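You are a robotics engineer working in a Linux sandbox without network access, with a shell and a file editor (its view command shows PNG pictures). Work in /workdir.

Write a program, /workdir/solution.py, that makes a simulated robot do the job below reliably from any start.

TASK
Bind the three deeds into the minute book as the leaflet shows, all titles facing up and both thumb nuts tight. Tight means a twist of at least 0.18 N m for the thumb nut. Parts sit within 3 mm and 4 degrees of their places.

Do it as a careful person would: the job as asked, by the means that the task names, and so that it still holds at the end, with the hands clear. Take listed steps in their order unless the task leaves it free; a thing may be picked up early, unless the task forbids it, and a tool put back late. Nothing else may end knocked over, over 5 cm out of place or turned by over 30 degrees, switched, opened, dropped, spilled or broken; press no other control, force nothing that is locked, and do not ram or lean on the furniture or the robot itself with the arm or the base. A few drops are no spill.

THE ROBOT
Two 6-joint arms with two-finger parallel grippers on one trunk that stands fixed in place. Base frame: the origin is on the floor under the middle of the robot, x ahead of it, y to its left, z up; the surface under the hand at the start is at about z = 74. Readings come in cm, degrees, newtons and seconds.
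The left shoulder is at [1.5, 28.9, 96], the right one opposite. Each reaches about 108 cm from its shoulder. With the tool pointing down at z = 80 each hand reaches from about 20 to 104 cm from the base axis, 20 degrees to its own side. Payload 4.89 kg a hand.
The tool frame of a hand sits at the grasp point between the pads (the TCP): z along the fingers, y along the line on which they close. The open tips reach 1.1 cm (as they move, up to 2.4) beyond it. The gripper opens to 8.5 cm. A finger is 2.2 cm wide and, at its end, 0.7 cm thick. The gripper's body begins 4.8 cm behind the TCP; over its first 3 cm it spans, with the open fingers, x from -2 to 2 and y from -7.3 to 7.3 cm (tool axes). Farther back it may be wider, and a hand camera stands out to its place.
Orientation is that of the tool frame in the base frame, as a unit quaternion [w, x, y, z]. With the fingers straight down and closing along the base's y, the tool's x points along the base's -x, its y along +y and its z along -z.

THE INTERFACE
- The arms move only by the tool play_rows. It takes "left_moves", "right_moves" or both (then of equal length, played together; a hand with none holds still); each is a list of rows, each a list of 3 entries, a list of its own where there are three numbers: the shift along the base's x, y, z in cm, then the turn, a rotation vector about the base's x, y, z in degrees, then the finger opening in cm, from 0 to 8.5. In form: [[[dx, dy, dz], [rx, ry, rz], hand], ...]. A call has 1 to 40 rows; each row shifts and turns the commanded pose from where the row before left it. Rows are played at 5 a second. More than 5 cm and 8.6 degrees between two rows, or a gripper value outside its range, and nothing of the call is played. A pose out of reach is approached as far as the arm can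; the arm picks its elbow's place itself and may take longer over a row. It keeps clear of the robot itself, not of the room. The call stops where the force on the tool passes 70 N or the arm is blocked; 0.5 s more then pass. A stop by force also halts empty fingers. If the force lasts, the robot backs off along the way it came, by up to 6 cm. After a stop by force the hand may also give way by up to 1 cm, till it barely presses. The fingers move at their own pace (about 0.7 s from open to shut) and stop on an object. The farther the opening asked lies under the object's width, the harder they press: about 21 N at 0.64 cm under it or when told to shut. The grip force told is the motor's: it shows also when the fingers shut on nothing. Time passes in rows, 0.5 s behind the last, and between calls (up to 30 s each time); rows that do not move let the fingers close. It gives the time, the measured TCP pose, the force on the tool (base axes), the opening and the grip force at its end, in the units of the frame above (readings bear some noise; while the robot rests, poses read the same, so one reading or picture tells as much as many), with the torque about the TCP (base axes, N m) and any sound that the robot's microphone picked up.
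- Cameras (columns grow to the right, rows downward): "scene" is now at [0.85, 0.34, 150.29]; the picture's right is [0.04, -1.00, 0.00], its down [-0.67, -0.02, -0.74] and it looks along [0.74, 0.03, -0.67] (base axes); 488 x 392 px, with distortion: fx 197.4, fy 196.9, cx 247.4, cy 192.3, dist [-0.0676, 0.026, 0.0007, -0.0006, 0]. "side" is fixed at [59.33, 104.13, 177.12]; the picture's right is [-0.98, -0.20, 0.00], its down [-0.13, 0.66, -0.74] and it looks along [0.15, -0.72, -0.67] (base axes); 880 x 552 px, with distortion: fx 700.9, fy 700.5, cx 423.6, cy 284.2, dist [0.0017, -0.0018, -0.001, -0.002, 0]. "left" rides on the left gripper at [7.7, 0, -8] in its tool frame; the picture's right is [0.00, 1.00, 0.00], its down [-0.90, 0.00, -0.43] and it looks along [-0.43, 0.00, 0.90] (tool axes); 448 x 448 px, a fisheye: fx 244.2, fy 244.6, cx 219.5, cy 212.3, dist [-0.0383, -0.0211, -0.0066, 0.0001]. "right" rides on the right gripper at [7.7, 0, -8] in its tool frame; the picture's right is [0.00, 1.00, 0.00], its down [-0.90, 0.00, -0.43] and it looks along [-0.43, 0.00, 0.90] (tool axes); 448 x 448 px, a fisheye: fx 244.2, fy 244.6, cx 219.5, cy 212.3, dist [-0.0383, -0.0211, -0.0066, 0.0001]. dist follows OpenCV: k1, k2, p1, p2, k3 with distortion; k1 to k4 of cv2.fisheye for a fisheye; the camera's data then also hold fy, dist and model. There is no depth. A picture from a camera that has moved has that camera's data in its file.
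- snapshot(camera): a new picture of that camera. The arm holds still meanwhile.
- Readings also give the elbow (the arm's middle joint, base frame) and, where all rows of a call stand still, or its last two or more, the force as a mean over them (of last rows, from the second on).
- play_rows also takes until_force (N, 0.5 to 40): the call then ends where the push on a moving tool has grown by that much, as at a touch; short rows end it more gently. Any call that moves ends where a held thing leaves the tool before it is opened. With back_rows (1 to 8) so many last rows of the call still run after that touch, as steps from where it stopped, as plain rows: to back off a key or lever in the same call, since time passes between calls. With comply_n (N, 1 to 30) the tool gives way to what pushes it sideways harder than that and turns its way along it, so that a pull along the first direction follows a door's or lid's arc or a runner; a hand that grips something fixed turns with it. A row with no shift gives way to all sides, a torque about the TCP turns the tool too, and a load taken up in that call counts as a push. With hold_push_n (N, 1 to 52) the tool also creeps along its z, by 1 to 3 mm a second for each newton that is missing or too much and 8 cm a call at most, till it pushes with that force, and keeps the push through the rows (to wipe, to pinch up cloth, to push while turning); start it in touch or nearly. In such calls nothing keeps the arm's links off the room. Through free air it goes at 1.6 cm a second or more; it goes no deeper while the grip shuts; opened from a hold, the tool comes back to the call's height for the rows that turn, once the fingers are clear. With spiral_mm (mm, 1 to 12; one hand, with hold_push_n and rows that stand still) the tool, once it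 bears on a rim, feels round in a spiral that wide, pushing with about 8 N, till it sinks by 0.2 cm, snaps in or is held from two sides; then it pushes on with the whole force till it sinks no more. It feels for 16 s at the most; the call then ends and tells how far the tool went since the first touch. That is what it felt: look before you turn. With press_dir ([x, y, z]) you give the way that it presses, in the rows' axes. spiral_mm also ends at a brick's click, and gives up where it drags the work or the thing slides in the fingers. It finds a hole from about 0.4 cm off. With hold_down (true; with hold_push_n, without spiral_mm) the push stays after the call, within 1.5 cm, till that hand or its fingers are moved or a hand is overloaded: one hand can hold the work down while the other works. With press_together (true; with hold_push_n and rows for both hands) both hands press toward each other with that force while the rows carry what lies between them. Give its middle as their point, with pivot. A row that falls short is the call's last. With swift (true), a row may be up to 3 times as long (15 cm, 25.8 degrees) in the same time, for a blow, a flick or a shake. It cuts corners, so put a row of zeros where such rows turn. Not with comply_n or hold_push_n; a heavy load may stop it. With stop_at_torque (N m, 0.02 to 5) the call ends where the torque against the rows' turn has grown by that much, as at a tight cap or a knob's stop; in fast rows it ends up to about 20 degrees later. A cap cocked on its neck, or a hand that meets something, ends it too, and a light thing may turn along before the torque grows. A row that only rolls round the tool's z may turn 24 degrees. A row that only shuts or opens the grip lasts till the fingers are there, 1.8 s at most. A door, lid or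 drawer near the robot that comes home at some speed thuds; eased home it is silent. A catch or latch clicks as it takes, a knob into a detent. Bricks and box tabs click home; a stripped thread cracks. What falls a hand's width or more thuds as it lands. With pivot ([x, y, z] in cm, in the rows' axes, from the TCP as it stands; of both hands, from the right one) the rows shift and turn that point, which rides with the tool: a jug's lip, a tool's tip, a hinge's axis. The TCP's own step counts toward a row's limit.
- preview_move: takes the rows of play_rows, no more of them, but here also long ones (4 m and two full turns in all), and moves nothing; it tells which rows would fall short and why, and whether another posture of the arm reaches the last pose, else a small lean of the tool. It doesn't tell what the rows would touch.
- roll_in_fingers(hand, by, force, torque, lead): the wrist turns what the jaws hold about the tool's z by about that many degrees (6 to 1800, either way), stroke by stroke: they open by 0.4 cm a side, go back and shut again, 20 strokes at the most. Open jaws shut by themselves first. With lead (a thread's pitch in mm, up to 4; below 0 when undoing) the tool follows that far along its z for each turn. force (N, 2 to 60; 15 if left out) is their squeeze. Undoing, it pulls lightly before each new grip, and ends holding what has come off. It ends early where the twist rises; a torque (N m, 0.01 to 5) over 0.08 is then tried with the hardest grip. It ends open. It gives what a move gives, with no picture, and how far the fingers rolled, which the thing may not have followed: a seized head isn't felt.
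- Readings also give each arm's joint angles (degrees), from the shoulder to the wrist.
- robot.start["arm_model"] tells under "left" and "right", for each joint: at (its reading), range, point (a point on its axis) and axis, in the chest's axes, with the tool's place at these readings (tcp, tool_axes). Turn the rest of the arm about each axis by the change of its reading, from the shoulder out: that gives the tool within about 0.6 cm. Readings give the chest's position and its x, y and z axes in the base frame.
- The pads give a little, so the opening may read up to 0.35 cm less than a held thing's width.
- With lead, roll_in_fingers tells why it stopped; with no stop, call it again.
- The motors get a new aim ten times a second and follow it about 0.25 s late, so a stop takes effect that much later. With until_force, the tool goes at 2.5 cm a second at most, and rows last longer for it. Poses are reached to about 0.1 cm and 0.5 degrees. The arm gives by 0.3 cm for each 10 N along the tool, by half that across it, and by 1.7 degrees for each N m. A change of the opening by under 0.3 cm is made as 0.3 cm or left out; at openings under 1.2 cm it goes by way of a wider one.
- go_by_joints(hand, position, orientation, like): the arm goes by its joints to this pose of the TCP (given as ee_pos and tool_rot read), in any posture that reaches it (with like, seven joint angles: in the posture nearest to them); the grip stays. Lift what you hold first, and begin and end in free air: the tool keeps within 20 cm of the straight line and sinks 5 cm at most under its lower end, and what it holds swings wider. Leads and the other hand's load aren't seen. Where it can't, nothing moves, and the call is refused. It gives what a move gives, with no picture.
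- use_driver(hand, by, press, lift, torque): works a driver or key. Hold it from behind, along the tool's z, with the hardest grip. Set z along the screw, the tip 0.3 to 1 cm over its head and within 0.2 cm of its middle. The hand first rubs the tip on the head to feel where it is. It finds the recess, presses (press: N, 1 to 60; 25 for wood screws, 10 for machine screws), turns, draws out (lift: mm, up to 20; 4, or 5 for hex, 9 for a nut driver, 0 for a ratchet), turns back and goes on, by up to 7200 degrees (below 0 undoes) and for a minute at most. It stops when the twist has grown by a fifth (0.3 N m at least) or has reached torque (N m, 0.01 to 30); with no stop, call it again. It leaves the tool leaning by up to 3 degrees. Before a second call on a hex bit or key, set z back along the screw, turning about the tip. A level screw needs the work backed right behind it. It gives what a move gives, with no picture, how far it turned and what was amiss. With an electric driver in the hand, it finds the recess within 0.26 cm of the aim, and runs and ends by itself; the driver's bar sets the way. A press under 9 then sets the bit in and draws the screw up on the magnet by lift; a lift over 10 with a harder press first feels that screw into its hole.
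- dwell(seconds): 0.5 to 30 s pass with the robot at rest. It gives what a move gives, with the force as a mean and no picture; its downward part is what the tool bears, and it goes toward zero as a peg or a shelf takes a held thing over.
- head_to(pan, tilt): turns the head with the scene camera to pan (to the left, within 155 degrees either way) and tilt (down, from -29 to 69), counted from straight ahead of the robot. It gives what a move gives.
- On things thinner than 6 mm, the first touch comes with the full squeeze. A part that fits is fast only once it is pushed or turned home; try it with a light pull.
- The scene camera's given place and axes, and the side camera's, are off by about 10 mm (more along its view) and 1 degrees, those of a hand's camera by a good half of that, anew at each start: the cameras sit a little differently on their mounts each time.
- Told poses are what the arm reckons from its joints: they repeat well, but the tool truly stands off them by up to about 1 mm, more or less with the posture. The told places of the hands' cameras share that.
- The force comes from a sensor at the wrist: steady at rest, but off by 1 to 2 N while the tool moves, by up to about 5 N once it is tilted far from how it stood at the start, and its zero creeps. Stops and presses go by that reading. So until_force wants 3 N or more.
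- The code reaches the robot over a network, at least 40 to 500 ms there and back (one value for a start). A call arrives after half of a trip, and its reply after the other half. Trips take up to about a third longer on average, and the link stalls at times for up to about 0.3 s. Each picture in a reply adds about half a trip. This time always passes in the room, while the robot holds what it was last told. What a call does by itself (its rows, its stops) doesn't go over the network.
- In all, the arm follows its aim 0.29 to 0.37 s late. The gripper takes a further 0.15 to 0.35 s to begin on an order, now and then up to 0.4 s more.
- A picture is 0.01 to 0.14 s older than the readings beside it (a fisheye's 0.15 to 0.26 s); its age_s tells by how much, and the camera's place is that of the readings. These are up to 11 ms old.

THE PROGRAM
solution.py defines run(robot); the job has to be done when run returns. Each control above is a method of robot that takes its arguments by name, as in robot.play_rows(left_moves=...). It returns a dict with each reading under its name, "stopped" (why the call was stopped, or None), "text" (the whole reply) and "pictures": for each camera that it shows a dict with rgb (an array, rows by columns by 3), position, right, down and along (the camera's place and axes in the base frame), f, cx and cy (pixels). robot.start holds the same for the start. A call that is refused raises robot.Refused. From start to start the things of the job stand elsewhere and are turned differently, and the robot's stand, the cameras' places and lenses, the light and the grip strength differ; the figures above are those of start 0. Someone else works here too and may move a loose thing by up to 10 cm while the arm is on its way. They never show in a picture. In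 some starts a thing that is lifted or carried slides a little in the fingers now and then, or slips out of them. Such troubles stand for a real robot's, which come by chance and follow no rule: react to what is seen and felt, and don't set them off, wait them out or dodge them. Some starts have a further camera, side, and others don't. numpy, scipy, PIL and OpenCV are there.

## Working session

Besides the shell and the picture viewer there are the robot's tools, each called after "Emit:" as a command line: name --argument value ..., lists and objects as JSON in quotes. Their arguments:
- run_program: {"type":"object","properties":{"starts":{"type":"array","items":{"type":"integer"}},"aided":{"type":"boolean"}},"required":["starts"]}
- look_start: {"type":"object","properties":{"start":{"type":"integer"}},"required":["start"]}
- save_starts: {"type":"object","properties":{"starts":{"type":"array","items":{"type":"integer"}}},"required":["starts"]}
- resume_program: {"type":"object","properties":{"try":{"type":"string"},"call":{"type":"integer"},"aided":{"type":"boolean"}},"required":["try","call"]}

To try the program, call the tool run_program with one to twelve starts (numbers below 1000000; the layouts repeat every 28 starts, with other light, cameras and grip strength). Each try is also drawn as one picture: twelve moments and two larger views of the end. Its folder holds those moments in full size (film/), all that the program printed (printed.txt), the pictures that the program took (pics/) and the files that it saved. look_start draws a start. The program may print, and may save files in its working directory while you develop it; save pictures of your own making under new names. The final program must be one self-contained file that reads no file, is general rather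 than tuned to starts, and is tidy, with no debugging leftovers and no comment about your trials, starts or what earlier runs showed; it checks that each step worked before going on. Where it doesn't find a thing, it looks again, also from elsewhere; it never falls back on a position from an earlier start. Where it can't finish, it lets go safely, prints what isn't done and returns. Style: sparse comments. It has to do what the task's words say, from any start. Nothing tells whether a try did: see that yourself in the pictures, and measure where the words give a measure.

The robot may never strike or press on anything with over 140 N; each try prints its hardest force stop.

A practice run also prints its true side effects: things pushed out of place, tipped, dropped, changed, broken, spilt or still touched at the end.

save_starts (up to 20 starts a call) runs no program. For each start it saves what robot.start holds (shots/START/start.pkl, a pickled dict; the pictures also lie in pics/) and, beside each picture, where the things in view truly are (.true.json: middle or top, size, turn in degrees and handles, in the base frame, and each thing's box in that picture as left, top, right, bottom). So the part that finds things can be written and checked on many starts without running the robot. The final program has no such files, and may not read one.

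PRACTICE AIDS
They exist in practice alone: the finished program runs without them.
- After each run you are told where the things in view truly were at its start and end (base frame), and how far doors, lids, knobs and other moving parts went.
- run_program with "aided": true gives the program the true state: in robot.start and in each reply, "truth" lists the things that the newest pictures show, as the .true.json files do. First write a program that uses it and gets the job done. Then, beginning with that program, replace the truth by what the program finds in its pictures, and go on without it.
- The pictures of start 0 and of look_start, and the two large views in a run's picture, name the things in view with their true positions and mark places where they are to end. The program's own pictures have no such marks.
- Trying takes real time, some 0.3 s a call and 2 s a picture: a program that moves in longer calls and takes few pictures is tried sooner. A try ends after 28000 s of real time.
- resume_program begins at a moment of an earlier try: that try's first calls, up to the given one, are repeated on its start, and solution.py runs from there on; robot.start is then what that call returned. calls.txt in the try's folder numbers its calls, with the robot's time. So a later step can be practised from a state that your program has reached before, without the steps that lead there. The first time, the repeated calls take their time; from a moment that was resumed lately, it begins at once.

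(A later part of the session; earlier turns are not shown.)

```bash
cd /workdir && cat src/g_job.py
```

```text
class Binder:
    def __init__(self, robot):
        self.arms = self.left, self.right = Arm(robot, 'left'), Arm(robot, 'right')
        self.book = self.yaw = self.B = self.overview = None
        self.racks, self.misses, self.ready, self.barred = {}, [], [], False

    def place(self, x, y, z):
        """A point given in the book's axes: x toward the posts, y to the left."""
        return at(self.book + self.B @ [x, y, 0], z)

    def other(self, arm):
        return self.left if arm is self.right else self.right

    def look_over(self, y):
        self.right.park()
        self.left.rise(104)
        self.left.sweep(np.array([62, y, 124.]), leaning(0, 15), gap=8.5)
        return self.left.look()

    def survey(self):
        """Finds the book, and calibrates both hand cameras on its back board."""
        for y in (18, 0, 35, -15):
            view = self.look_over(y)
            board = find_board(view, [84, y], 30, range(-30, 31, 2))
            if board.score > .3:
                break
        else:
            raise Trouble('the book was not found')
        for arm in self.arms:
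            self.other(arm).park()
            views = []
            for tilt, roll, distance in ((10, 0, 36), (25, 80, 36), (25, -80, 36), (35, -150, 30)):
                T = leaning(arm.bearing(board.point), tilt, roll * arm.side)
                P = board.point - T @ (distance * EYE_AXES @ [0, -.21, .98] + EYE)
                arm.sweep(*arm.within_reach(at(P, max(P[2], 103)), T, spare=2), gap=8.5)
                views.append(arm.look())
            fitted, mount = fit_board(views, board, fixed=arm is self.right)
            if fitted.score < .45:
                raise Trouble('the back board was not seen well enough')
            board = fitted if arm is self.left else Found(*((a + b) / 2 for a, b in zip(board[:3], fitted)))
            arm.calibrate(mount, find_cast(view if arm is self.left else views[0], board.point))
        self.right.park()
        self.book, self.yaw, self.B = board.point, board.yaw, rot(z=board.yaw)

    # The deeds and the cover

    def locate(self, plate):
        """The arm on the plate's side, and the plate as that hand's camera sees it from close by."""
        for y in (None, 0, 14, -14):
            if y is not None:
                self.overview = self.look_over(self.book[1] + y)
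            if self.overview is None:
                continue
            found, arm = max(((find_plate(self.overview, plate, self.place(0, -36 * arm.side, 0), 22, arm.side), arm)
                              for arm in self.arms), key=lambda pair: pair[0].score)
            for _ in range(3):
                if found.score < .45:
                    break
                self.other(arm).park()
                arm.rise(104)
                R, before = rot(z=found.yaw), found.point
                arm.sweep(*arm.vantage(before + R @ [-8, 0, 0], before + R @ [-12, 9 * arm.side, 21], found.yaw, found.yaw), gap=3)
                found = find_plate(arm.look(), plate, before, 14, arm.side)
                if found.score > .55 and norm(found.point - before) < 4:
                    return arm, found
        raise Trouble(f'the {plate.name} was not found')

    def plan_plate(self, arm, plate, centre, yaw):
        """The grip on the top edge that best suits both the rack and the book.

        Gives the reach to spare, the grip's pose, the tool's axes over the book and the holes in the tool frame.
        """
        plans = []
        for lean in sorted(range(-20, 31), key=abs):
            T = leaning(yaw, lean)
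            P = centre + T[:, 2]
            level = self.B @ rot(y=4) @ rot(z=-arm.side * lean) @ rot(y=-90) @ rot(z=-90 * arm.side) @ DOWN
            holes = (at(centre, plate.holes) - P) @ T - SAG * UP @ level
            spare = min(arm.spare(self.place(9.3, 0, z) - level @ holes, level, -1) for z in (82.2, 84.3))
            plans.append((min(spare, arm.spare(P, T) + .3, 3), P, T, level, holes))
        return max(plans, key=lambda plan: plan[0])

    def grip_plate(self, arm, plate, P, T, yaw):
        back = toward(yaw)
        arm.sweep(*arm.within_reach(P + 9 * UP, T, back, .3), gap=3)
        arm.travel(arm.within_reach(P + 4.5 * UP, T, back, .3))
        if arm.touch(P) > .3 or abs(arm.grip(0) - plate.thick + .1) > .35:
            arm.grip(3)
            raise Trouble(f'the {plate.name} was missed')

    def draw_nearer(self, arm, plate, found):
        """Slides a plate along its slot where no one grip reaches both the rack and the book."""
        back = toward(found.yaw)
        for by in np.arange(0, 6, .5):
            if self.plan_plate(arm, plate, found.point - by * back, found.yaw)[0] > 1:
                break
        if by:
            T = max((leaning(found.yaw, lean) for lean in range(0, 31, 3)), key=lambda T: min(2, arm.spare(found.point + T[:, 2], T)))
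            P = found.point + T[:, 2]
            self.grip_plate(arm, plate, P, T, found.yaw)
            arm.move((P + .3 * UP, T), (P + .3 * UP - by * back, T), (P - by * back, T), step=.3)
            arm.grip(3)
            arm.rise(104)
        return found._replace(point=found.point - by * back)

    def watching(self, eye):
        """A pose for the free hand that looks down on the posts from behind the held plate."""
        poses = []
        for azimuth in range(-45, 46, 5):
            for tilt in range(25, 46, 5):
                for roll in (155, 165, 175, -175, -165):
                    T = leaning(azimuth, tilt, roll)
                    for back in range(14):
                        P = self.place(9.3, 0, POST_TOP + 20) - back * toward(azimuth) - T @ EYE
                        joints, spare, height = eye.solve(P, T)
                        if spare > 1.5:
                            if height > 105 and 0 < joints[6] < 170:
                                poses.append((back + .02 * (abs(azimuth) + tilt - abs(roll)), P, T, azimuth))
                            break
        if not poses:
            raise Trouble('the posts cannot be watched')
        _, P, T, azimuth = min(poses, key=lambda pose: pose[0])
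        return (at(P - 8 * toward(azimuth), 108), T), (P, T)

    def align(self, arm, eye, holes, thick):
        """Brings the held part's holes over the posts, as the eye's camera sees them."""
        posts = self.place(9.3, 0, POST_TOP + HOVER + thick)
        for attempt in range(6):
            view, (P, T) = eye.look(), arm.measured()
            centre = at(posts, (P + T @ holes)[2] + thick / 2)
            seen = find_holes(view, centre, self.B, 2.2)
            seen = find_holes(view, centre, self.B, 4.5) if seen is None else seen
            if seen is None:
                return False
            middle, askew = seen.mean(0), heading((seen[1] - seen[0]) @ self.B) - 90
            if attempt and abs(askew) < .4 and norm((middle - posts)[:2]) < .08:
                break
            R = rot(z=-askew if abs(askew) > .4 else 0)
            if not arm.move((posts + R @ (arm.P - middle), R @ arm.T), step=1):
                return False
        return True

    def thread(self, arm, eye, holes, thick, strain, limit):
        """Lowers the held part over both posts; it is blocked where strain has grown by the limit."""
        for aside in (.6, -.6, 1.2, -1.2):
            aligned = self.align(arm, eye, holes, thick)
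            above, free = arm.P + .3 * UP, strain()
            if aligned and arm.feel_down((.8, .4, .35, .35), lambda: strain() - free > limit):
                return
            if arm.read('finger_gap') < .2:
                break
            arm.move((at(arm.P, above[2]), arm.T), (above + self.B @ [-.5, aside, 0], arm.T), step=.5)
        raise Trouble('the holes did not go onto the posts')

    def lay(self, plate):
        arm, found = self.locate(plate)
        self.racks.setdefault(arm.name, {}).setdefault(plate.name, found)
        found, eye = self.draw_nearer(arm, plate, found), self.other(arm)
        _, P, T, level, holes = self.plan_plate(arm, plate, found.point, found.yaw)
        approach, watch = self.watching(eye)
        self.grip_plate(arm, plate, P, T, found.yaw)
        arm.travel(*(arm.within_reach(P + z * UP, T, toward(found.yaw), .3) for z in (1.5, 4, 7, 12, 17, 22, 26)))
        arm.crossed = True
        P = self.place(9.3, 0, POST_TOP + 1) - level @ holes
        behind, laid = P + self.B @ [-6, 0, 1], False
        try:
            arm.travel(*arm.crossing())
            arm.travel((behind + 19 * UP, level), (behind, level), step=3, turn=6)
            eye.sweep(*approach, gap=8.5)
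            eye.travel(watch)
            arm.travel((P, level), step=2)
            self.thread(arm, eye, holes, plate.thick, lambda: -arm.read('torque') @ self.B[:, 1], .25)
            arm.grip(plate.thick + .6)
            arm.shift(self.B @ [-4.5, 0, 0], step=.5)
        except Trouble as trouble:
            print(f'{trouble}; letting go')
            self.let_go(arm)
        if norm(eye.P - watch[0]) < 1:
            laid = self.shows(eye.look(), plate)
            eye.travel(approach)
        eye.park()
        arm.park()
        if not laid:
            raise Trouble(f'the {plate.name} does not lie on the book')

    def shows(self, view, plate):
        """Whether the plate tops the stack, with both posts through it."""
        def colour(y, z, half):
            return view.flat(self.place(9.3, y, z), self.B, half, .05, likeness(view, plate))

        return colour(0, COVER, (.6, 12)).mean() > .5 and all(colour(y, POST_TOP - .3, (.4, .4)).min() < .5 for y in (-4, 4))

    def let_go(self, arm):
        """Sets down whatever the hand still holds, and opens it."""
        if arm.gap == 0:
            if arm.grip(0) > .2:
                arm.touch(arm.within_reach(at(arm.P, TABLE + 2), arm.T, spare=0)[0], force=4)
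            arm.grip(float(arm.read('finger_gap')) + 1.2)
            if arm.crossed:
                arm.shift(-5 * arm.T[:, 2], step=.5)

    # The clamp bar and the nuts

    def furniture(self):
        """The stack, the plinth, the bar's place, the posts, the leaflet's ground and the racks."""
        blocks = [Block(at(self.book, COVER), self.yaw, 22.2, 30.9), Block(self.book - .3 * UP, self.yaw, 23.9, 32.6),
                  Block(self.place(9.3, 0, BAR_TOP), self.yaw, 2.2, 16.2),
                  *(Block(self.place(9.3, y, POST_TOP + 1), self.yaw, 2.5, 2.5) for y in (-4, 4)),
                  Block(self.place(38, 0, 101), self.yaw, 40, 70)]
        for plates in self.racks.values():
            centre, yaw = np.mean([p.point for p in plates.values()], 0), np.mean([p.yaw for p in plates.values()])
            blocks.append(Block(at(centre, TABLE + 1), yaw, 24.5, 15.4))
            blocks += [Block(at(centre + y * toward(yaw + 90), 80), yaw, 24.5, 3.5) for y in (-4.5, 4.5)]
        return blocks

    def spot(self, view, part, centre, reach, avoid=()):
        """A loose part at about centre's height, the table's or the cover's."""
        def allowed(points):
            if centre[2] >= COVER:
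                free = [blocks[0].beside(points) < -.9, *(post.beside(points) > .5 for post in blocks[3:5])]
            else:
                sight = (view.eye - points) / (view.eye - points)[..., 2:]
                free = [block.beside(points + sight * (block.top - points)[..., 2:]) > .3 for block in blocks[:5]]
                free += [block.beside(points) > .3 for block in blocks if block.top[2] > TABLE + 2]
                free += [(points - self.book) @ self.B[:, 0] > -30]
            return np.all(free + [norm((points - point)[..., :2]) > 2 for point in avoid], 0)

        blocks = self.furniture()
        found = (find_bar if part is BAR else find_nut)(view, centre, reach, allowed)
        if not found or part is BAR:
            return found
        under = [block.top[2] for block in blocks if block.beside(found.point) < 0 and block.top[2] < centre[2] + 1.1]
        return found._replace(point=at(found.point, max(under, default=TABLE)))

    def spot_all(self, view, centre, reach, avoid):
        first = self.spot(view, NUT, centre, reach, avoid)
        second = first and self.spot(view, NUT, centre, reach, [*avoid, first.point])
        return [found for found in (first, second, self.spot(view, BAR, centre, reach, avoid)) if found]

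    def look_down(self, arm, eye, target, twist=None, gap=8.5):
        self.other(arm).park()
        arm.rise(CARRY + 2.5)
        arm.sweep(*arm.vantage(target, eye, self.yaw if twist is None else twist), gap=gap)
        return arm.look()

    def scan_cover(self):
        view = self.look_down(self.left, self.place(-9, 0, 112), at(self.book, COVER))
        self.ready = self.spot_all(view, at(self.book, COVER), 16, [])
        return view

    def scan_table(self, part):
        """Looks for a part from one place after another; gives it and the other parts round it."""
        for arm, x, y, z in [(self.left, -17, 20, 122), (self.right, -17, -20, 122), (self.left, -8, 40, 118),
                             (self.right, -8, -40, 118), (self.left, -24, 0, 110), (self.left, 0, -22, 110), (self.left, 4, 22, 110)]:
            centre = self.place(max(x, -8), y, TABLE)
            view = self.look_down(arm, self.place(x, y, z), centre)
            found = self.spot(view, part, centre, 32, self.misses)
            if found:
                return found, self.spot_all(view, at(found.point, TABLE), 12, [found.point])
        self.misses = []
        raise Trouble(f'no {part.name} was found')

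    def look_closer(self, arm, found, twist):
        view = self.look_down(arm, at(found.point, 98), found.point, twist, found.part.width + 1)
        seen = self.spot(view, found.part, found.point, 2)
        if not seen:
            self.misses.append(found.point)
            raise Trouble(f'the {found.part.name} is not where it was seen')
        return seen

    def seize(self, arm, part, P, T):
        """Comes down on a part and grips it; gives the TCP's place."""
        arm.sweep(*arm.within_reach(at(P, CARRY + 2.5), T, spare=.3), gap=part.width + 1)
        arm.travel((at(P, max(P[2] + 2.5, CARRY)), T))
        arm.settle(.1)
        short = arm.touch(P)
        if 0 < short < .4:
            arm.shift(.15 * UP)
        if short >= .4 or abs(arm.grip(0) - part.width + .05) > .3:
            arm.grip(part.width + 1)
            raise Trouble(f'the {part.name} was missed')
        return arm.measured()[0]

    def plan_fetch(self, arms, found, near):
        """The best way to bring a part to a free spot on the cover, after the least dragging."""
        part, both = found.part, np.array([0, 180])
        spots = [(-6 if self.barred else 0, y) for y in (-3.5, 3.5, -10.5, 10.5)]
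        if part is BAR:
            holds, spots = [(part, found.yaw + both, self.yaw + 90 + both)], [(-7.5, 0), (-1, 0), (4, 0)]
        elif part is TIPPED:
            holds = [(part._replace(width=width), found.yaw + turn + both, self.left.bearing(self.book) + turn + both)
                     for width, turn in ((part.width, 0), (part.length, 90))]
        else:
            holds = [(part, range(0, 360, 15), range(0, 360, 15))]
        here, there = self.obstacles(near, found), self.obstacles(self.ready, found)
        for drag in (0, .5, 1, 1.5, 2, 3, 4, 6, 9, 12, 16, 20):
            point, plans = found.point + self.B @ [-drag, 0, part.low], []
            for arm, (hold, twists, ends) in product(arms, holds):
                ways = grasps(arm, point, hold.width + 1, twists, here, rolls=part.rolls, shifts=part.shifts)
                for way, (rank, spot) in product({way.lean: way for way in ways[::-1]}.values(), enumerate(spots)):
                    goal = self.place(*spot, COVER + part.low)
                    ground = goal + np.linspace(-.5, .5, 9)[:, None] * (part.length - 2.5) * self.B[:, 1]
                    if all(block.clearance(ground) > 2 for block in there if block.top[2] > goal[2]):
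                        for end in grasps(arm, goal, hold.width + 1, ends, there, [way.lean])[:1]:
                            plans.append(Plan(way.cost + end.cost / 2 + .2 * rank, arm, hold, drag, way, end))
            if plans:
                return min(plans, key=lambda plan: plan.cost)
        self.misses.append(found.point)
        raise Trouble(f'the {part.name} cannot be reached')

    def obstacles(self, parts, but):
        others = [found for found in parts if norm(found.point - but.point) > 2 and not found.part is but.part is BAR]
        return self.furniture() + [block_of(found) for found in others]

    def drag(self, arm, found, by):
        """Draws a part toward the robot under the shut fingertips."""
        top, way = found.point + found.part.height * UP, -by * self.B[:, 0]
        poses = grasps(arm, top, 0, self.yaw + np.array([0, 90, -90]), self.furniture(), shifts=found.part.shifts)
        if not poses:
            raise Trouble(f'the {found.part.name} cannot be dragged clear')
        P, T = poses[0].P, poses[0].T
        arm.sweep(at(P, CARRY + 2.5), T, gap=.1)
        arm.travel((at(P, max(P[2] + 1, CARRY)), T))
        if 0 < arm.touch(P - .5 * UP, force=4) < .9:
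            arm.move((arm.P - .1 * UP, T), (arm.P - .1 * UP + way, T), step=.4)
        arm.rise(CARRY + 2.5)
        return found._replace(point=found.point + way)

    def fetch(self, found, near):
        """Brings a part onto the cover, where the left hand can grip it at the slant that the posts need."""
        plan = self.plan_fetch(self.arms, found._replace(part=BAR if found.part is BAR else NUT), near)
        for _ in range(5):
            arm, found = plan.arm, self.look_closer(plan.arm, found, plan.start.twist)
            plan = self.plan_fetch(self.arms if found.part is TIPPED else [arm], found, near)
            if not plan.drag:
                break
            found = self.drag(plan.arm, found, plan.drag + .5)
        else:
            raise Trouble(f'the {found.part.name} did not come clear')
        arm, P, T, height = plan.arm, plan.end.P, plan.end.T, CARRY + 2.5 * (found.part is BAR)
        self.other(arm).park()
        self.seize(arm, plan.hold, plan.start.P, plan.start.T)
        arm.rise(height)
        arm.sweep(at(P, height), T, step=2)
        arm.touch(P - .3 * UP, force=4, step=.25)
        arm.grip(plan.hold.width + 1.2)
        arm.rise(CARRY + 2.5)

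    def gather(self):
        """Brings the nuts to the middle of the cover first, out of the bar's way."""
        for _ in range(4):
            self.scan_cover()
            nuts = [found for found in self.ready if found.part is not BAR]
            astray = [found for found in nuts if abs((found.point - self.book) @ self.B[:, 0]) > 1.5]
            if astray:
                self.fetch(astray[0], self.ready)
            elif len(nuts) < 2:
                self.fetch(*self.scan_table(NUT))
            else:
                break

    def tip_over(self, found, twist, leans):
        """Gives a nut on the cover a quarter turn, by rocking the hand from one lean to the other."""
        def pose(lean, height):
            T = leaning(twist, lean)
            return found.point + height * UP - T @ middle, T

        arm, after = self.left, NUT if found.part is TIPPED else TIPPED
        middle = [.3 * np.sign(leans[0]) * np.sign(after.height - found.part.height), 0, tip(NUT.width)]
        self.seize(arm, NUT, *pose(leans[0], found.part.height / 2 + .05))
        arm.travel(*(pose(lean, 2.3) for lean in np.linspace(*leans, 16)))
        arm.touch(pose(leans[1], after.height / 2 - .3)[0], force=4, step=.25)
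        arm.grip(NUT.width + 1)

    def staged(self, part, azimuth):
        """A part lying on the cover as the left hand needs it; it is fetched, shifted and righted until it does."""
        facing = self.left.bearing(self.book)
        for _ in range(7):
            self.scan_cover()
            lying = [found for found in self.ready if (found.part is BAR) == (part is BAR)]
            if not lying:
                self.fetch(*self.scan_table(part))
                continue
            found = self.look_closer(self.left, lying[0], azimuth)
            if part is BAR:
                twist, leans = self.yaw + (found.yaw - self.yaw) % 180, [-45]
            elif found.part is NUT:
                twist, leans = azimuth, [35]
            elif found.part is UPTURNED:
                twist, leans = facing + 90, [-50, 40]
            else:
                twist = facing + (found.yaw + 90 - facing) % 180
                leans = [40, -50] if toward(found.yaw + 90) @ toward(twist) > 0 else [-50, 40]
            ways = grasps(self.left, found.point + part.low * UP, part.width + 1, [twist], self.obstacles(self.ready, found), leans)
            if len(ways) < len(leans) or part is BAR and abs(twist - self.yaw - 90) > 20:
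                self.fetch(found, self.ready)
            elif found.part is part:
                return found
            else:
                self.tip_over(found, twist, leans)
        raise Trouble(f'the {part.name} could not be laid ready')

    def thread_bar(self):
        arm, posts = self.left, self.place(9.3, 0, POST_TOP + HOVER + BAR.low)
        slants = [(self.B @ rot(y=-roll) @ leaning(-90, lean, 180), lean) for roll in range(15) for lean in (45, 40, 50, 55)]
        T, lean = max(slants, key=lambda slant: min(.7, arm.spare(pinch(posts, slant[0], 2), slant[0])))
        found = self.staged(BAR, self.yaw + 90)
        U = leaning((found.yaw - self.yaw) % 180 + self.yaw - 180, lean, 180)
        holes = (found.point + .5 * UP - self.seize(arm, BAR, pinch(found.point + BAR.low * UP, U, 2), U)) @ U
        P = self.place(9.3, 0, POST_TOP + 1.2) - T @ holes
        arm.rise(CARRY + 2.5)
        arm.sweep(at(P - 4 * self.B[:, 0], CARRY + 2.5), T)
        try:
            arm.travel((P - 2 * self.B[:, 0], T), (P, T), step=2)
            self.thread(arm, arm, holes, BAR.height, lambda: arm.give()[2], .2)
        except Trouble:
            arm.travel((P + 1.5 * UP, T), (P + self.B @ [-16, 0, 1.5], T))
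            raise
        arm.grip(3.2)
        arm.rise(CARRY + 2.5)

    def fit_bar(self):
        """Threads the bar and presses it home with the fingertips; its height shows that the stack lies flat."""
        if not self.barred:
            self.thread_bar()
        arm, top, self.barred = self.left, self.place(9.3, 0, BAR_TOP), True
        T = leaning(arm.bearing(top), 35)
        P = pinch(top, T, 0)
        arm.sweep(P + 4 * UP, T, gap=.1)
        short = arm.touch(P - .6 * UP, force=4, step=.25)
        drops, self.barred = [.35] * int((short - .6) / .35), short > 0
        home = self.barred and arm.feel_down(drops, lambda: arm.give()[2] > .2)
        arm.rise(CARRY + 2.5)
        if not home:
            raise Trouble('the clamp bar is not home')

    def start_nut(self, post, azimuth):
        """Takes a nut from the cover and starts it on the post's thread; gives the post's place as felt."""
        arm, T = self.left, leaning(azimuth + 20, 35)
        found = self.staged(NUT, azimuth + 20)
        held = self.seize(arm, NUT, pinch(found.point + NUT.low * UP, T, 2.5), T) - found.point
        above = post + held + 1.3 * UP
        arm.rise(above[2])
        for search_first in (False, True, True):
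            arm.travel((above, T), step=2)
            arm.touch(post + held - .6 * UP, force=4, step=.25)
            if arm.read('finger_gap') < 2:
                break
            if search_first:
                arm.move((arm.P, T), (arm.P, T), hold_push_n=6, spiral_mm=7, press_dir=[0, 0, -1])
            arm.P, arm.T = arm.measured()
            axis = at(arm.P - held, POST_TOP)
            arm.shift(-.25 * UP)
            arm.swivel(axis, azimuth - 30)
            seated = arm.measured()[0]
            axis = at(axis + seated - arm.P, POST_TOP)
            arm.move((seated + .35 * UP, arm.T))
            if arm.give()[2] < -.25:
                arm.move((seated, arm.T))
                arm.grip(3.3)
                return axis
        arm.travel((above, T), (self.place(-6, 0, above[2]), T), step=2)
        raise Trouble('the thumb nut did not catch the thread')

    def spin(self, axis, azimuth, cycles):
        """Runs the nut down by rubbing the open pads along it, each in turn."""
        T, R = leaning(azimuth, 35), rot(z=azimuth)
        centre = pinch(at(axis, BAR_TOP + .25), T, 2.5) - .1 * R[:, 0]
        orbit = [(centre + R @ [1.15 * np.cos(t), .7 * np.clip(1.6 * np.sin(t), -1, 1), 0], T) for t in np.arange(8) * np.pi / 4]
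        self.left.swivel(axis, azimuth)
        self.left.move((centre, T), *orbit * cycles, orbit[0], (centre, T))

    def stroke(self, axis, azimuth):
        """Grips and turns the nut; gives the post's place, bettered by how the hand gave way, and the twist felt."""
        def yielded():
            return arm.T[:, 1] * (arm.give() @ arm.T[:, 1])

        arm, T = self.left, leaning(azimuth + 40, 35)
        arm.swivel(axis, azimuth + 40, gap=3.3)
        arm.move((pinch(at(axis, BAR_TOP + .25), T, 2.5), T))
        if abs(arm.grip(0) - NUT.width) > .3:
            raise Trouble('the thumb nut is not on its post')
        axis = axis + yielded()
        arm.shift(yielded())
        arm.swivel(axis, azimuth - 40, step=4, stop_at_torque=MOST_TWIST)
        axis, twist, stalled = axis + yielded(), arm.read('torque')[2], arm.stalled()
        arm.grip(3.3)
        return axis, MOST_TWIST if stalled else twist - arm.read('torque')[2]

    def wring(self, axis, azimuth):
        """Twists until the nut has twice stalled the hand. Shutting the fingers on the move gets more from a weak grip."""
        arm, T, stalls = self.left, leaning(azimuth + 40, 35), 0
        for twist in [MOST_TWIST] * 7 + [LEAST_TWIST] * 7:
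            arm.swivel(axis, azimuth + 40, gap=6.5)
            arm.move((pinch(at(axis, BAR_TOP + .25), T, NUT.width), T))
            arm.swivel(axis, azimuth - 40, step=8.1, turn=8.4, gap=0, stop_at_torque=twist)
            stalls += arm.stalled()
            arm.grip(3.3)
            if stalls == 2:
                return
        raise Trouble('the thumb nut slips in the fingers before it is tight')

    def screw(self, y):
        arm, post = self.left, self.place(9.3, y, POST_TOP)
        axis, azimuth, cycles, firm = post, arm.bearing(post), 25, 0
        if find_nut(self.scan_cover(), at(post, 83), .6):
            T = leaning(azimuth, 35)
            arm.sweep(pinch(post + 3 * UP, T, 2.5), T, gap=3.5)
            arm.touch(pinch(post, T, 2.5))
        else:
            axis = self.start_nut(post, azimuth)
        for _ in range(16):
            axis, twist = self.stroke(axis, azimuth)
            firm = firm + 1 if twist > .07 else 0
            if firm == 2 + (cycles > 4):
                self.wring(axis, azimuth)
                arm.rise(CARRY + 2.5)
                return
            if not firm:
                self.spin(axis, azimuth, cycles)
                cycles = 4
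        raise Trouble('the thumb nut did not come tight')

    def attempt(self, step, *arguments, tries=5):
        """Does a step, and starts it anew after a mishap."""
        for left in range(tries)[::-1]:
            try:
                return step(*arguments)
            except (Trouble, self.left.robot.Refused) as trouble:
                print(f'{trouble}; ' + ('trying again' if left else 'no more tries'))
                for arm in self.arms:
                    with suppress(Trouble):
                        self.let_go(arm)
                        arm.park()
        raise Trouble

    def withdraw(self):
        for arm in self.arms:
            arm.park()


def run(robot):
    job = Binder(robot)
    steps = [('find the book', job.survey), *((f'lay the {plate.name}', job.lay, plate) for plate in PLATES),
             ('gather the nuts', job.gather), ('fit the clamp bar', job.fit_bar),
             ('tighten the right nut', job.screw, -4), ('tighten the left nut', job.screw, 4), ('clear the hands', job.withdraw)]
    for i, (_, *step) in enumerate(steps):
        try:
            job.attempt(*step)
        except Trouble:
            if step != [job.gather]:
                print('Not done:', ', '.join(name for name, *_ in steps[i:]))
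                return
    print('The deeds are bound and both nuts are tight.')
```

```bash
cd /workdir && cat src/c_view.py src/d_marks.py src/e_find.py src/f_grasp.py
```

```text
class View:
    """A picture from a hand's fisheye; mount corrects the camera's told place and axes."""

    def __init__(self, picture, mount, cast):
        self.rgb = picture['rgb'].astype(np.float32)
        level = np.log(cv2.GaussianBlur(self.rgb, (0, 0), .6) + 8)
        self.chroma = level[..., [0, 2]] - level[..., 1:2] - np.float32(cast)
        self.told = np.array(picture['position'])
        self.told_axes = Rotation.from_matrix(np.c_[picture['right'], picture['down'], picture['along']]).as_matrix()
        self.focal = np.array([picture['f'], picture['fy']])
        self.middle = np.array([picture['cx'], picture['cy']])
        self.lens = [*picture['dist'][::-1], 1]
        self.remount(mount)

    def remount(self, mount):
        self.eye, self.axes = self.told + self.told_axes @ mount[:3], self.told_axes @ rot(*mount[3:])

    def pixels(self, points):
        c = (points - self.eye) @ self.axes
        r = norm(c[..., :2]) + 1e-9
        angle = np.minimum(np.arctan2(r, c[..., 2]), 1.25)
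        return c[..., :2] * (angle * np.polyval(self.lens, angle ** 2) / r)[..., None] * self.focal + self.middle

    def flat(self, centre, R, half, res, image=None):
        """The patch of a plane round centre: rows run along R's x, columns along its y."""
        a, b = (np.arange(-round(h / res), round(h / res) + 1) * res for h in half)
        uv = self.pixels(centre + a[:, None, None] * R[:, 0] + b[:, None] * R[:, 1]).astype(np.float32)
        if image is None:
            return cv2.remap(self.rgb, uv[..., 0], uv[..., 1], cv2.INTER_CUBIC).clip(0, 255)
        return cv2.remap(image, uv[..., 0], uv[..., 1], cv2.INTER_LINEAR)


def board_outline(centre, yaw):
    """Points on the back board's edge and their outward normals."""
    points, normals = [], []
    for s in (1, -1):
        for y in np.linspace(-14.6, 14.6, 30):
            points.append([11 * s, y, 0])
            normals.append([s, 0, 0])
        for x in np.linspace(-10.3, 10.3, 22):
            points.append([x, 15.35 * s, 0])
            normals.append([0, s, 0])
    R = rot(z=yaw)
    return at(centre, BOARD) + np.array(points) @ R.T, np.array(normals) @ R.T


def trace_edge(view, points, normals, reach):
    """The steepest fall from cream to brass within reach (pixels) of each outline point."""
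    uv = view.pixels(points)
    along = view.pixels(points + .05 * np.cross(normals, UP)) - uv
    along /= norm(along)[:, None] + 1e-9
    out = along[:, ::-1] * [1, -1]
    out *= np.sign(((view.pixels(points + .05 * normals) - uv) * out).sum(1))[:, None]
    steps = np.arange(-reach - 2, reach + 2.01, .25)
    lines = [uv[:, None] + steps[:, None] * out[:, None] + k * along[:, None] for k in (-1.5, -.5, .5, 1.5)]
    profile = np.mean([map_coordinates(view.rgb[..., 2], line.T[::-1], order=1).T for line in lines], 0)
    fall = -4 * gaussian_filter1d(profile, 2.5, axis=1, order=1)
    i, n = fall[:, 8:-8].argmax(1) + 8, np.arange(len(uv))
    a, b, c = fall[n, i - 1], fall[n, i], fall[n, i + 1]
    offset = steps[i] + .25 * np.clip(.5 * (a - c) / (a - 2 * b + c - 1e-9), -1, 1)
    good = (b > 6) & (i > 8) & (i < len(steps) - 9) & (norm(uv - view.middle) < 205)
    return uv + offset[:, None] * out, out, good


def fit_board(views, board, fixed=False):
    """The board and the camera's mount that fit its outline in all views; the score is the share that fits."""
    def roughly(view, mount):
        view.remount(mount)
        return find_board(view, board.point, 6, board.yaw + np.arange(-5, 6))

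    mounts = [np.array([0, 0, depth, 0, 0, 0]) for depth in np.arange(-4, 4.1, .8)]
    x = np.r_[board.point[:2], board.yaw, max(mounts, key=lambda mount: sum(roughly(view, mount).score for view in views)), 0]
    for reach in (6, 5, 3, 2):
        seen = []
        for view in views:
            view.remount(x[3:9])
            guess = roughly(view, x[3:9])[:2] if reach == 6 else (x[:2], x[2])
            seen.append(trace_edge(view, *board_outline(*guess), reach))

        def misfit(x):
            points, errors = board_outline(x[:2], x[2])[0], []
            for view, (uv, out, good) in zip(views, seen):
                view.remount(x[3:9])
                errors.append((((view.pixels(points) - uv) * out).sum(1) + x[9])[good])
            return np.r_[np.concatenate(errors), .3 * x[3:], 3 * fixed * (x[:3] - [*board.point[:2], board.yaw])]

        fit = least_squares(misfit, x, loss='soft_l1' if reach > 3 else 'cauchy', f_scale=.4)
        x = fit.x
    return Found(at(x, BOARD), x[2], np.sum(np.abs(fit.fun[:-10]) < .6) / (104 * len(views))), x[3:9]


FINE = .02
RADIUS = np.hypot(*np.mgrid[-35:36, -35:36]) * FINE


def mean_over(image, mask):
    return cv2.filter2D(image, -1, mask.astype(np.float32) / mask.sum())


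def best_pair(scores, centre, R, swing):
    """The two points 8 cm apart, within swing of R's y, that score best together, and the lower score."""
    rows, cols = scores[0].shape
    best = (-np.inf,)
    for across in range(-round(swing / FINE), round(swing / FINE) + 1, 4):
        apart = round(np.sqrt((8 / FINE) ** 2 - across ** 2))
        a, b = max(0, -across), rows - max(0, across)
        both = np.minimum(scores[0][a:b, :-apart], scores[1][a + across:b + across, apart:])
        i, j = np.unravel_index(both.argmax(), both.shape)
        if both[i, j] > best[0]:
            best = both[i, j], (i + a, j), (i + a + across, j + apart)
    points = []
    for score, (i, j) in zip(scores, best[1:]):
        i, j = max(i - 11, 0), max(j - 11, 0)
        near = score[i:i + 23, j:j + 23]
        di, dj = np.unravel_index(near.argmax(), near.shape)
        points.append(centre + R @ [i + di - rows // 2, j + dj - cols // 2, 0] * FINE)
    return np.array(points), best[0]


def find_holes(view, centre, R, reach):
    """A part's two holes in the plane through centre, or None."""
    patch = cv2.GaussianBlur(view.flat(centre, R, (reach + .7, reach + 4.7), FINE), (0, 0), 1.5)
    ground = cv2.medianBlur(patch.astype(np.uint8), 75).astype(np.float32)
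    odd = np.minimum(norm(np.log((patch + 10) / (ground + 10))) / .5, 1)
    score = mean_over(odd, RADIUS < .35) - mean_over(odd, (RADIUS > .38) & (RADIUS < .6))
    score = score[30:-30, 30:-30]
    points, quality = best_pair([score, score], centre, R, min(reach, 2))
    return points if quality > .25 and abs(norm(points[1] - points[0]) - 8) < .42 else None


def window(half, res):
    """The offsets of the cells of a level square patch."""
    n = round(half / res)
    return np.dstack([*np.mgrid[-n:n + 1, -n:n + 1] * res, np.zeros((2 * n + 1,) * 2)])


def peak(score, centre, reach, res, allowed=None, yaw=0):
    """The best score within reach of a level patch's centre, and its place."""
    cells = window(len(score) // 2 * res, res)
    points = centre + cells @ rot(z=yaw).T
    score = np.where((abs(cells).max(2) <= reach) & (allowed(points) if allowed else True), score, -np.inf)
    return score.max(), points[np.unravel_index(score.argmax(), score.shape)]


def search(view, image, pattern, size, centre, reach, yaws, res, allowed=None):
    """The level pose near centre at which pattern scores best.

    pattern gets a function that averages the image over a box (x0, x1, y0, y1) in the pose's axes.
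    """
    best = Found(centre, 0, -np.inf)
    n, pad = round(reach / res), [round(s / res) + 1 for s in size]
    for yaw in yaws:
        R = rot(z=yaw)
        total = cv2.integral(view.flat(centre, R, [(n + p) * res for p in pad], res, image), sdepth=cv2.CV_64F)

        def box(x0, x1, y0, y1):
            i, k, j, l = (round(v / res) + p for v, p in zip((x0, x1, y0, y1), np.repeat(pad, 2)))
            corner = [total[a:a + 2 * n + 1, b:b + 2 * n + 1] for a in (i, k + 1) for b in (j, l + 1)]
            return (corner[0] - corner[1] - corner[2] + corner[3]) / ((k + 1 - i) * (l + 1 - j))

        score, point = peak(pattern(box), centre, reach + res, res, allowed, yaw)
        if score > best.score:
            best = Found(point, yaw, score)
    return best


def find_cast(view, book):
    """The colour that the grey table round the book has in this camera."""
    patch = view.flat(at(book, TABLE), np.eye(3), (20, 30), .5, view.chroma)
    x, y = np.abs(np.mgrid[-40:41, -60:61]) / 2
    patch = patch[(x > 16) | (y > 20)]
    return np.median(patch[np.argsort(norm(patch - [.04, -.1]))[:len(patch) // 3]], 0)


def find_board(view, centre, reach, yaws):
    """The cream back board inside its brass rim."""
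    def pattern(box):
        steps = [box(9.4, 10.4, -14, 14) - box(11.1, 11.7, -14, 14), box(-10.4, -9.4, -14, 14) - box(-11.7, -11.1, -14, 14),
                 box(-10, 10, 13.8, 14.8) - box(-10, 10, 15.5, 16), box(-10, 10, -14.8, -13.8) - box(-10, 10, -16, -15.5)]
        return (np.min(steps, 0) + np.mean(steps, 0)) / 2

    return search(view, np.log(view.rgb[..., 2] + 8), pattern, (12, 16.5), at(centre, BOARD), reach, yaws, .25)


def likeness(view, plate):
    off = (heading(view.chroma.T).T - plate.hue + 180) % 360 - 180
    return np.clip(2 - np.abs(off) / plate.spread, 0, 1) * np.clip(norm(view.chroma) / plate.depth - 1, 0, 1)


def find_plate(view, plate, centre, reach, side):
    """A plate standing near centre with its face to that side, by the near half of its top edge."""
    def pattern(box):
        def band(x0, x1, y0, y1):
            return box(x0, x1, *sorted((side * y0, side * y1)))

        face = np.minimum(band(1, 7, .1, 1.6), band(7, 14, .1, 1.6))
        beyond = np.maximum(band(0, 7, -.8, -.1), band(7, 14, -.8, -.1))
        return face - beyond + .4 * (band(.1, 2, .1, .6) - band(-2, -.1, .1, .6) - 1)

    like, end = likeness(view, plate), at(centre, plate.top) - [14, 0, 0]
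    point, yaw, *_ = search(view, like, pattern, (14, 1.6), end, reach, range(-36, 37, 3), .3)
    point, yaw, score, _ = search(view, like, pattern, (14, 1.6), point, 1.5, yaw + np.arange(-3, 3.1, .5), .08)
    return Found(point + rot(z=yaw) @ [plate.length / 2, -side * plate.rim, 0], yaw, score)


def brass_patch(view, centre, half, res):
    """How much each cell of a level patch looks like brass, or like glare amid brass."""
    red, blue = cv2.split(view.flat(centre, np.eye(3), (half, half), res, view.chroma))
    brass = np.clip((-blue - red.clip(0) - .1) / .22, 0, 1)
    glare = np.clip((view.flat(centre, np.eye(3), (half, half), res)[..., 1] - 170) / 30, 0, 1)
    amid = cv2.morphologyEx(brass, cv2.MORPH_CLOSE, np.uint8(window(1, res)[2] < .95))
    return np.maximum(brass, np.minimum(amid, glare))


def nut_pose(view, point):
    """How the nut near point lies: its top is smooth, its side knurled, and its hole is left of its yaw."""
    def fit(shape):
        return peak(mean_over(patch - .5, shape) * shape.mean(), point, .6, .04)

    def side_view(along, across):
        return (abs(across) < .9) & (abs(along) < np.where(across < .5, 1.3, .75))

    patch, cells = brass_patch(view, point, 2.4, .04), window(1.6, .04)
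    roundness, middle = fit(norm(cells) < 1.33)
    shade = np.log(view.flat(middle, np.eye(3), (1.6, 1.6), .04)[..., 1] + 8)
    detail = cv2.GaussianBlur(shade, (0, 0), 1.5) - cv2.GaussianBlur(shade, (0, 0), 4)
    sides = {yaw: fit(side_view(cells @ toward(yaw), cells @ toward(yaw + 90))) for yaw in range(0, 360, 5)}
    yaw = max(sides, key=lambda yaw: sides[yaw][0])
    if detail[norm(cells) < .7].std() < .028:
        return middle, 0, NUT
    return (middle, 0, UPTURNED) if roundness > 1.15 * sides[yaw][0] else (sides[yaw][1], yaw, TIPPED)


def find_nut(view, centre, reach, allowed=None):
    """A lone spot of brass on the surface at centre's height."""
    patch, cells = brass_patch(view, centre + 1.1 * UP, reach + 2.4, .2), window(2.4, .2)
    ring, sector = abs(norm(cells) - 2.05) < .35, heading(cells.T).T // 45 % 8
    around = np.sort([mean_over(patch, ring & (sector == k)) for k in range(8)], 0)[5:].mean(0)
    score, point = peak(mean_over(patch, norm(cells) < 1.05) - around, centre + 1.1 * UP, reach, .2, allowed)
    if score < .45:
        return None
    point, yaw, part = nut_pose(view, point)
    return Found(at(point, centre[2]), yaw, score, part)


def find_bar(view, centre, reach, allowed=None):
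    """A plain grey strip with two dark holes, on the surface at centre's height."""
    image = np.dstack([np.log(view.rgb.mean(2) + 25), norm(view.chroma)])

    def pattern(box):
        holes = []
        for x in (-4, 4):
            around = [box(x - 1.6, x - .8, -.4, .4), box(x + .8, x + 1.6, -.4, .4), box(x - .3, x + .3, .6, .7) + .06, box(x - .3, x + .3, -.7, -.6) + .06]
            holes.append((np.min(around, 0) - box(x - .2, x + .2, -.2, .2))[..., 0])
        strip = np.array([box(x, x + 2, -.6, .6) for x in (-7.5, -3, -1, 1, 5.5)])
        return np.min(holes, 0) - .2 * np.ptp(strip[..., 0], axis=0) - np.maximum(strip[..., 1].max(0) - .15, 0)

    point, yaw, score, _ = search(view, image, pattern, (7.5, 1), centre + UP, reach, range(0, 180, 3), .2, allowed)
    if score < 0:
        return None
    point, yaw, score, _ = search(view, image, pattern, (7.5, 1), point, .5, yaw + np.arange(-3, 3.1, .5), .05)
    return Found(at(point, centre[2]), yaw, score, BAR) if score > .13 else None


def tip(gap):
    """How far the fingertips reach beyond the TCP."""
    return np.interp(gap, [0, 2, 3, 4, 6, 8.5], [2.4, 2.33, 2.27, 2.17, 1.85, 1.1])


def pinch(spot, T, gap):
    """The TCP's place when the pads' lowest edge or corner straddles spot."""
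    corners = np.array([[x, y, tip(gap)] for x in (-1.1, 1.1) for y in (-gap / 2, gap / 2)]) @ T.T
    low = corners[:, 2].min()
    offset = np.average(corners, 0, np.exp((low - corners[:, 2]) / .35))
    return spot - at(offset - T[:, 1] * (offset @ T[:, 1]), low)


def gripper_shape(gap):
    """Points on the outside of the gripper and its camera, in the tool frame."""
    behind = np.arange(-tip(gap), 14, .5)
    wide = np.interp(behind, [-2.3, -1, 1.7, 2.2, 7.5, 10], [*gap / 2 + np.array([.8, 1.3, 1.3, 3]), 6.8, 4.6])
    thick = np.interp(behind, [1.7, 2.2, 7, 8], [1.1, 1.9, 2.2, 5.4])
    body = [np.c_[x * thick, y * wide, -behind] for x in (-1, 0, 1) for y in (-1, 0, 1) if x or y]
    camera = [[x, y, z] for x in (6, 8, 10) for y in (-2, 0, 2) for z in (-7, -10.6)]
    return np.vstack([points[points[:, 2] < -2] if not points[0, 1] else points for points in body] + [camera])


class Block:
    """A box standing on the floor; top is the middle of its upper face."""

    def __init__(self, top, yaw, length, width):
        self.top, self.axes, self.half = top, rot(z=yaw), np.array([length, width]) / 2

    def beside(self, points):
        return (np.abs((points - self.top) @ self.axes[:, :2]) - self.half).max(-1)

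    def clearance(self, points):
        return np.maximum(self.beside(points), points[:, 2] - self.top[2]).min()


def block_of(found):
    return Block(found.point + found.part.height * UP, found.yaw, found.part.length, found.part.width)


def grasps(arm, spot, gap, twists, blocks, leans=(0, 15, -15, 30, -30, 42, -42), rolls=(0,), shifts=(0,)):
    """Ways to bring the fingertips down on spot, the best first."""
    shape, ways = gripper_shape(gap), []
    for twist, lean in product(twists, leans):
        for roll, shift in product(rolls, shifts):
            T = rot(z=twist) @ rot(y=-lean) @ rot(x=roll) @ DOWN
            P = pinch(spot - shift * np.sign(lean) * toward(twist), T, gap)
            joints, spare, _ = arm.solve(P, T)
            if arm.spare(at(P, CARRY + 2.5), T) < .6 or abs(joints[6]) > 150 or not 39 < joints[5] < 141:
                continue
            room = min(block.clearance(P + shape @ T.T) for block in blocks if block.top[2] > spot[2])
            if room > .4:
                cost = 3 * max(0, 1.3 - room) + .01 * abs(lean) + .1 * abs(roll) + 1.5 * shift ** 2 + .003 * abs(joints[6]) + .1 * max(0, 5 - spare)
                ways.append(Grasp(cost, twist, lean, P, T))
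            if not -2 < room < 1.3:
                break
    return sorted(ways, key=lambda way: way.cost)
```

```bash
cd /workdir && cat dev/build.sh dev/audit2.py dev/restore.py dev/e27.py; ls dev; ls runs | tail -30; cat dev/lib.py
```

```text
#!/bin/bash
cd /workdir
if [ "$1" = final ]; then cat src/*.py > solution.py; else
cat src/[a-f]*.py dev/dbg.py src/[g-z]*.py dev/dbg2.py $1 > solution.py; fi
python3 -m py_compile solution.py && wc -l solution.py


def audit(job,y,full=True):
    L=job.left;robot=L.robot;post=job.place(9.3,y,POST_TOP);az=L.bearing(post)
    cams=['side','scene','left','right']
    def nut():
        def near(r): return [t for t in r.get('truth') or [] if t['name']=='thumb nut' and norm(np.array(t['centre'])-post)<2]
        n=near(L.reply)
        for c in list(cams):
            if n: break
            try: n=near(robot.snapshot(camera=c))
            except robot.Refused: cams.remove(c);continue
            if n: cams.remove(c);cams.insert(0,c)
        return n[0] if n else None
    def mz(): return float(L.read('torque')[2])
    job.scan_cover();n0=nut();axis=at(n0['centre'],POST_TOP)
    def yaw():
        n=nut();return n and round(-((n['yaw']-n0['yaw']+180)%360-180))
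    def clasp(a):
        T=leaning(az+a,35);L.swivel(axis,az+a,gap=3.3);L.move((pinch(at(axis,BAR_TOP+.25),T,2.5),T));L.grip(0)
    def now(): return heading(L.T[:,2])-az
    T=leaning(az,35);L.sweep(pinch(axis+3*UP,T,2.5),T,gap=3.5);L.touch(pinch(axis,T,2.5))
    clasp(-40);L.swivel(axis,az+40,step=4);L.grip(3.3);a=yaw()
    for k in range(4):
        if a<-35: break
        L.swivel(axis,az-40,gap=6.5);L.swivel(axis,az+40,step=8.1,turn=8.4,gap=0);L.grip(3.3);a=yaw()
    out=[('undone',a)]
    clasp(40)
    if a<-45: L.swivel(axis,az+40+a+45,step=4);L.grip(3.3);clasp(40)
    rec=[]
    while now()>-38:
        L.swivel(axis,az+now()-3,step=3.1);y_=yaw() if len(rec)%3==0 else None;rec.append((now(),mz(),y_))
        if y_ is not None and y_>=0: break
    L.grip(3.3);base=[]
    for h in np.linspace(rec[-1][0],40,8): L.swivel(axis,az+h);L.grip(3.3);base.append((h,mz()))
    b=np.polyfit(*np.array(base).T,2)
    print('AUDIT',y,out,' '.join(('[%d]'%y_ if y_ is not None else '')+'%.2f'%(m-np.polyval(b,h)) for h,m,y_ in rec))
    L.rise(CARRY+2.5)

_run=run;_init=Binder.__init__
def _keep(s,r): global JOB;_init(s,r);JOB=s
Binder.__init__=_keep
def run(robot):
    _run(robot);print('END',[(t['name'][:6],t['centre']) for t in TRUTH.values() if t['name'].split()[0] in('yellow','green','blue','red','clamp')])
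    for y in(-4,4):
        try: audit(JOB,y)
        except Exception as e: print('audit failed',repr(e));JOB.left.grip(3.5);JOB.left.rise(92)


def restore(robot,run):
    d=_pk.load(open(f'/workdir/runs/{run}/state.pkl','rb'));job=Binder(robot);job.__dict__.update(d['job'])
    job.racks={k:{n:Found(*p) for n,p in v.items()} for k,v in d['racks'].items()}
    for a,(m,c) in zip(job.arms,d['cal']):
        a.mount,a.cast=m,c;g=float(a.read('finger_gap'));a.gap=0 if a.read('grip_force')>5 else min(8.5,round(g,1))
    return job


def restore(robot,run):
    d=_pk.load(open(f'/workdir/runs/{run}/state.pkl','rb'));job=Binder(robot);job.__dict__.update(d['job'])
    job.racks={k:{n:Found(*p) for n,p in v.items()} for k,v in d['racks'].items()}
    for a,(m,c) in zip(job.arms,d['cal']):
        a.mount,a.cast=m,c;g=float(a.read('finger_gap'));a.gap=0 if a.read('grip_force')>5 else min(8.5,round(g,1))
    return job

def run(robot):
    job=restore(robot,'032_start125');job.barred=True
    for step in ((job.screw,-4),(job.screw,4),(job.withdraw,)):
        job.attempt(*step,tries=3)
audit.py
audit2.py
build.sh
dbg.py
dbg2.py
e1.py
e10.py
e11.py
e12.py
e13.py
e14.py
e15.py
e16.py
e17.py
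e18.py
e19.py
e2.py
e20.py
e21.py
e22.py
e23.py
e27.py
e28.py
e3.py
e4.py
e5.py
e6.py
e7.py
e8.py
e9.py
fake.py
ik0.py
kin.py
lay.py
lib.py
lib0.py
lib1.py
lib2.py
lib3.py
lib4.py
lib5.py
lib6.py
mont.py
pre18.py
rect.py
restore.py
smoke.py
t1.py
t10.py
t11.py
t12.py
t13.py
t14.py
t15.py
t16.py
t17.py
t18.py
t19.py
t2.py
t20.py
t21.py
t22.py
t23.py
t24.py
t25.py
t26.py
t28.py
t3.py
t4.py
t5.py
t6.py
t7.py
t8.py
t9.py
vis0.py
033_start3
033_start7
034_start125
035_start125
036_start125
037_start208
037_start210
037_start212
037_start213
037_start216
037_start217
037_start219
037_start220
037_start221
037_start222
037_start224
037_start226
038_start221
039_start208
039_start219
039_start221
039_start224
039_start301
039_start303
039_start305
039_start306
039_start309
039_start312
039_start314
039_start317
import sys,glob,pickle,json,time;sys.path.insert(0,'/workdir/dev')
exec(''.join(open(f).read() for f in sorted(glob.glob('/workdir/src/*.py'))))
np.set_printoptions(precision=2,suppress=True,linewidth=200)
def load(f):
    d=pickle.load(open(f,'rb'));v=View(d['pic'],d['mount'],d.get('cast',np.zeros(2)));v.d=d;v.name=f.split('/')[-2][4:].replace('start','')+' '+f.split('/')[-1][:-4];return v
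def V(run,n): return load(glob.glob(f'/workdir/runs/{run}/v{n:03d}*.pkl')[0])
def truth(v,key): return [t for t in v.d['truth'] or [] if key in t['name']]
def sheet(ims,cols,out,names=None):
    H=max(i.shape[0] for i in ims)+2;W=max(i.shape[1] for i in ims)+2
    M=np.zeros((-(-len(ims)//cols)*H,cols*W,3),np.uint8)
    for k,i in enumerate(ims):
        i=np.ascontiguousarray(i.clip(0,255).astype(np.uint8))
        if i.ndim==2: i=cv2.cvtColor(i,cv2.COLOR_GRAY2RGB)
        if names: cv2.putText(i,names[k],(3,12),0,.4,(255,0,255),1)
        M[k//cols*H:k//cols*H+i.shape[0],k%cols*W:k%cols*W+i.shape[1]]=i
    cv2.imwrite(out,M[:,:,::-1])
```

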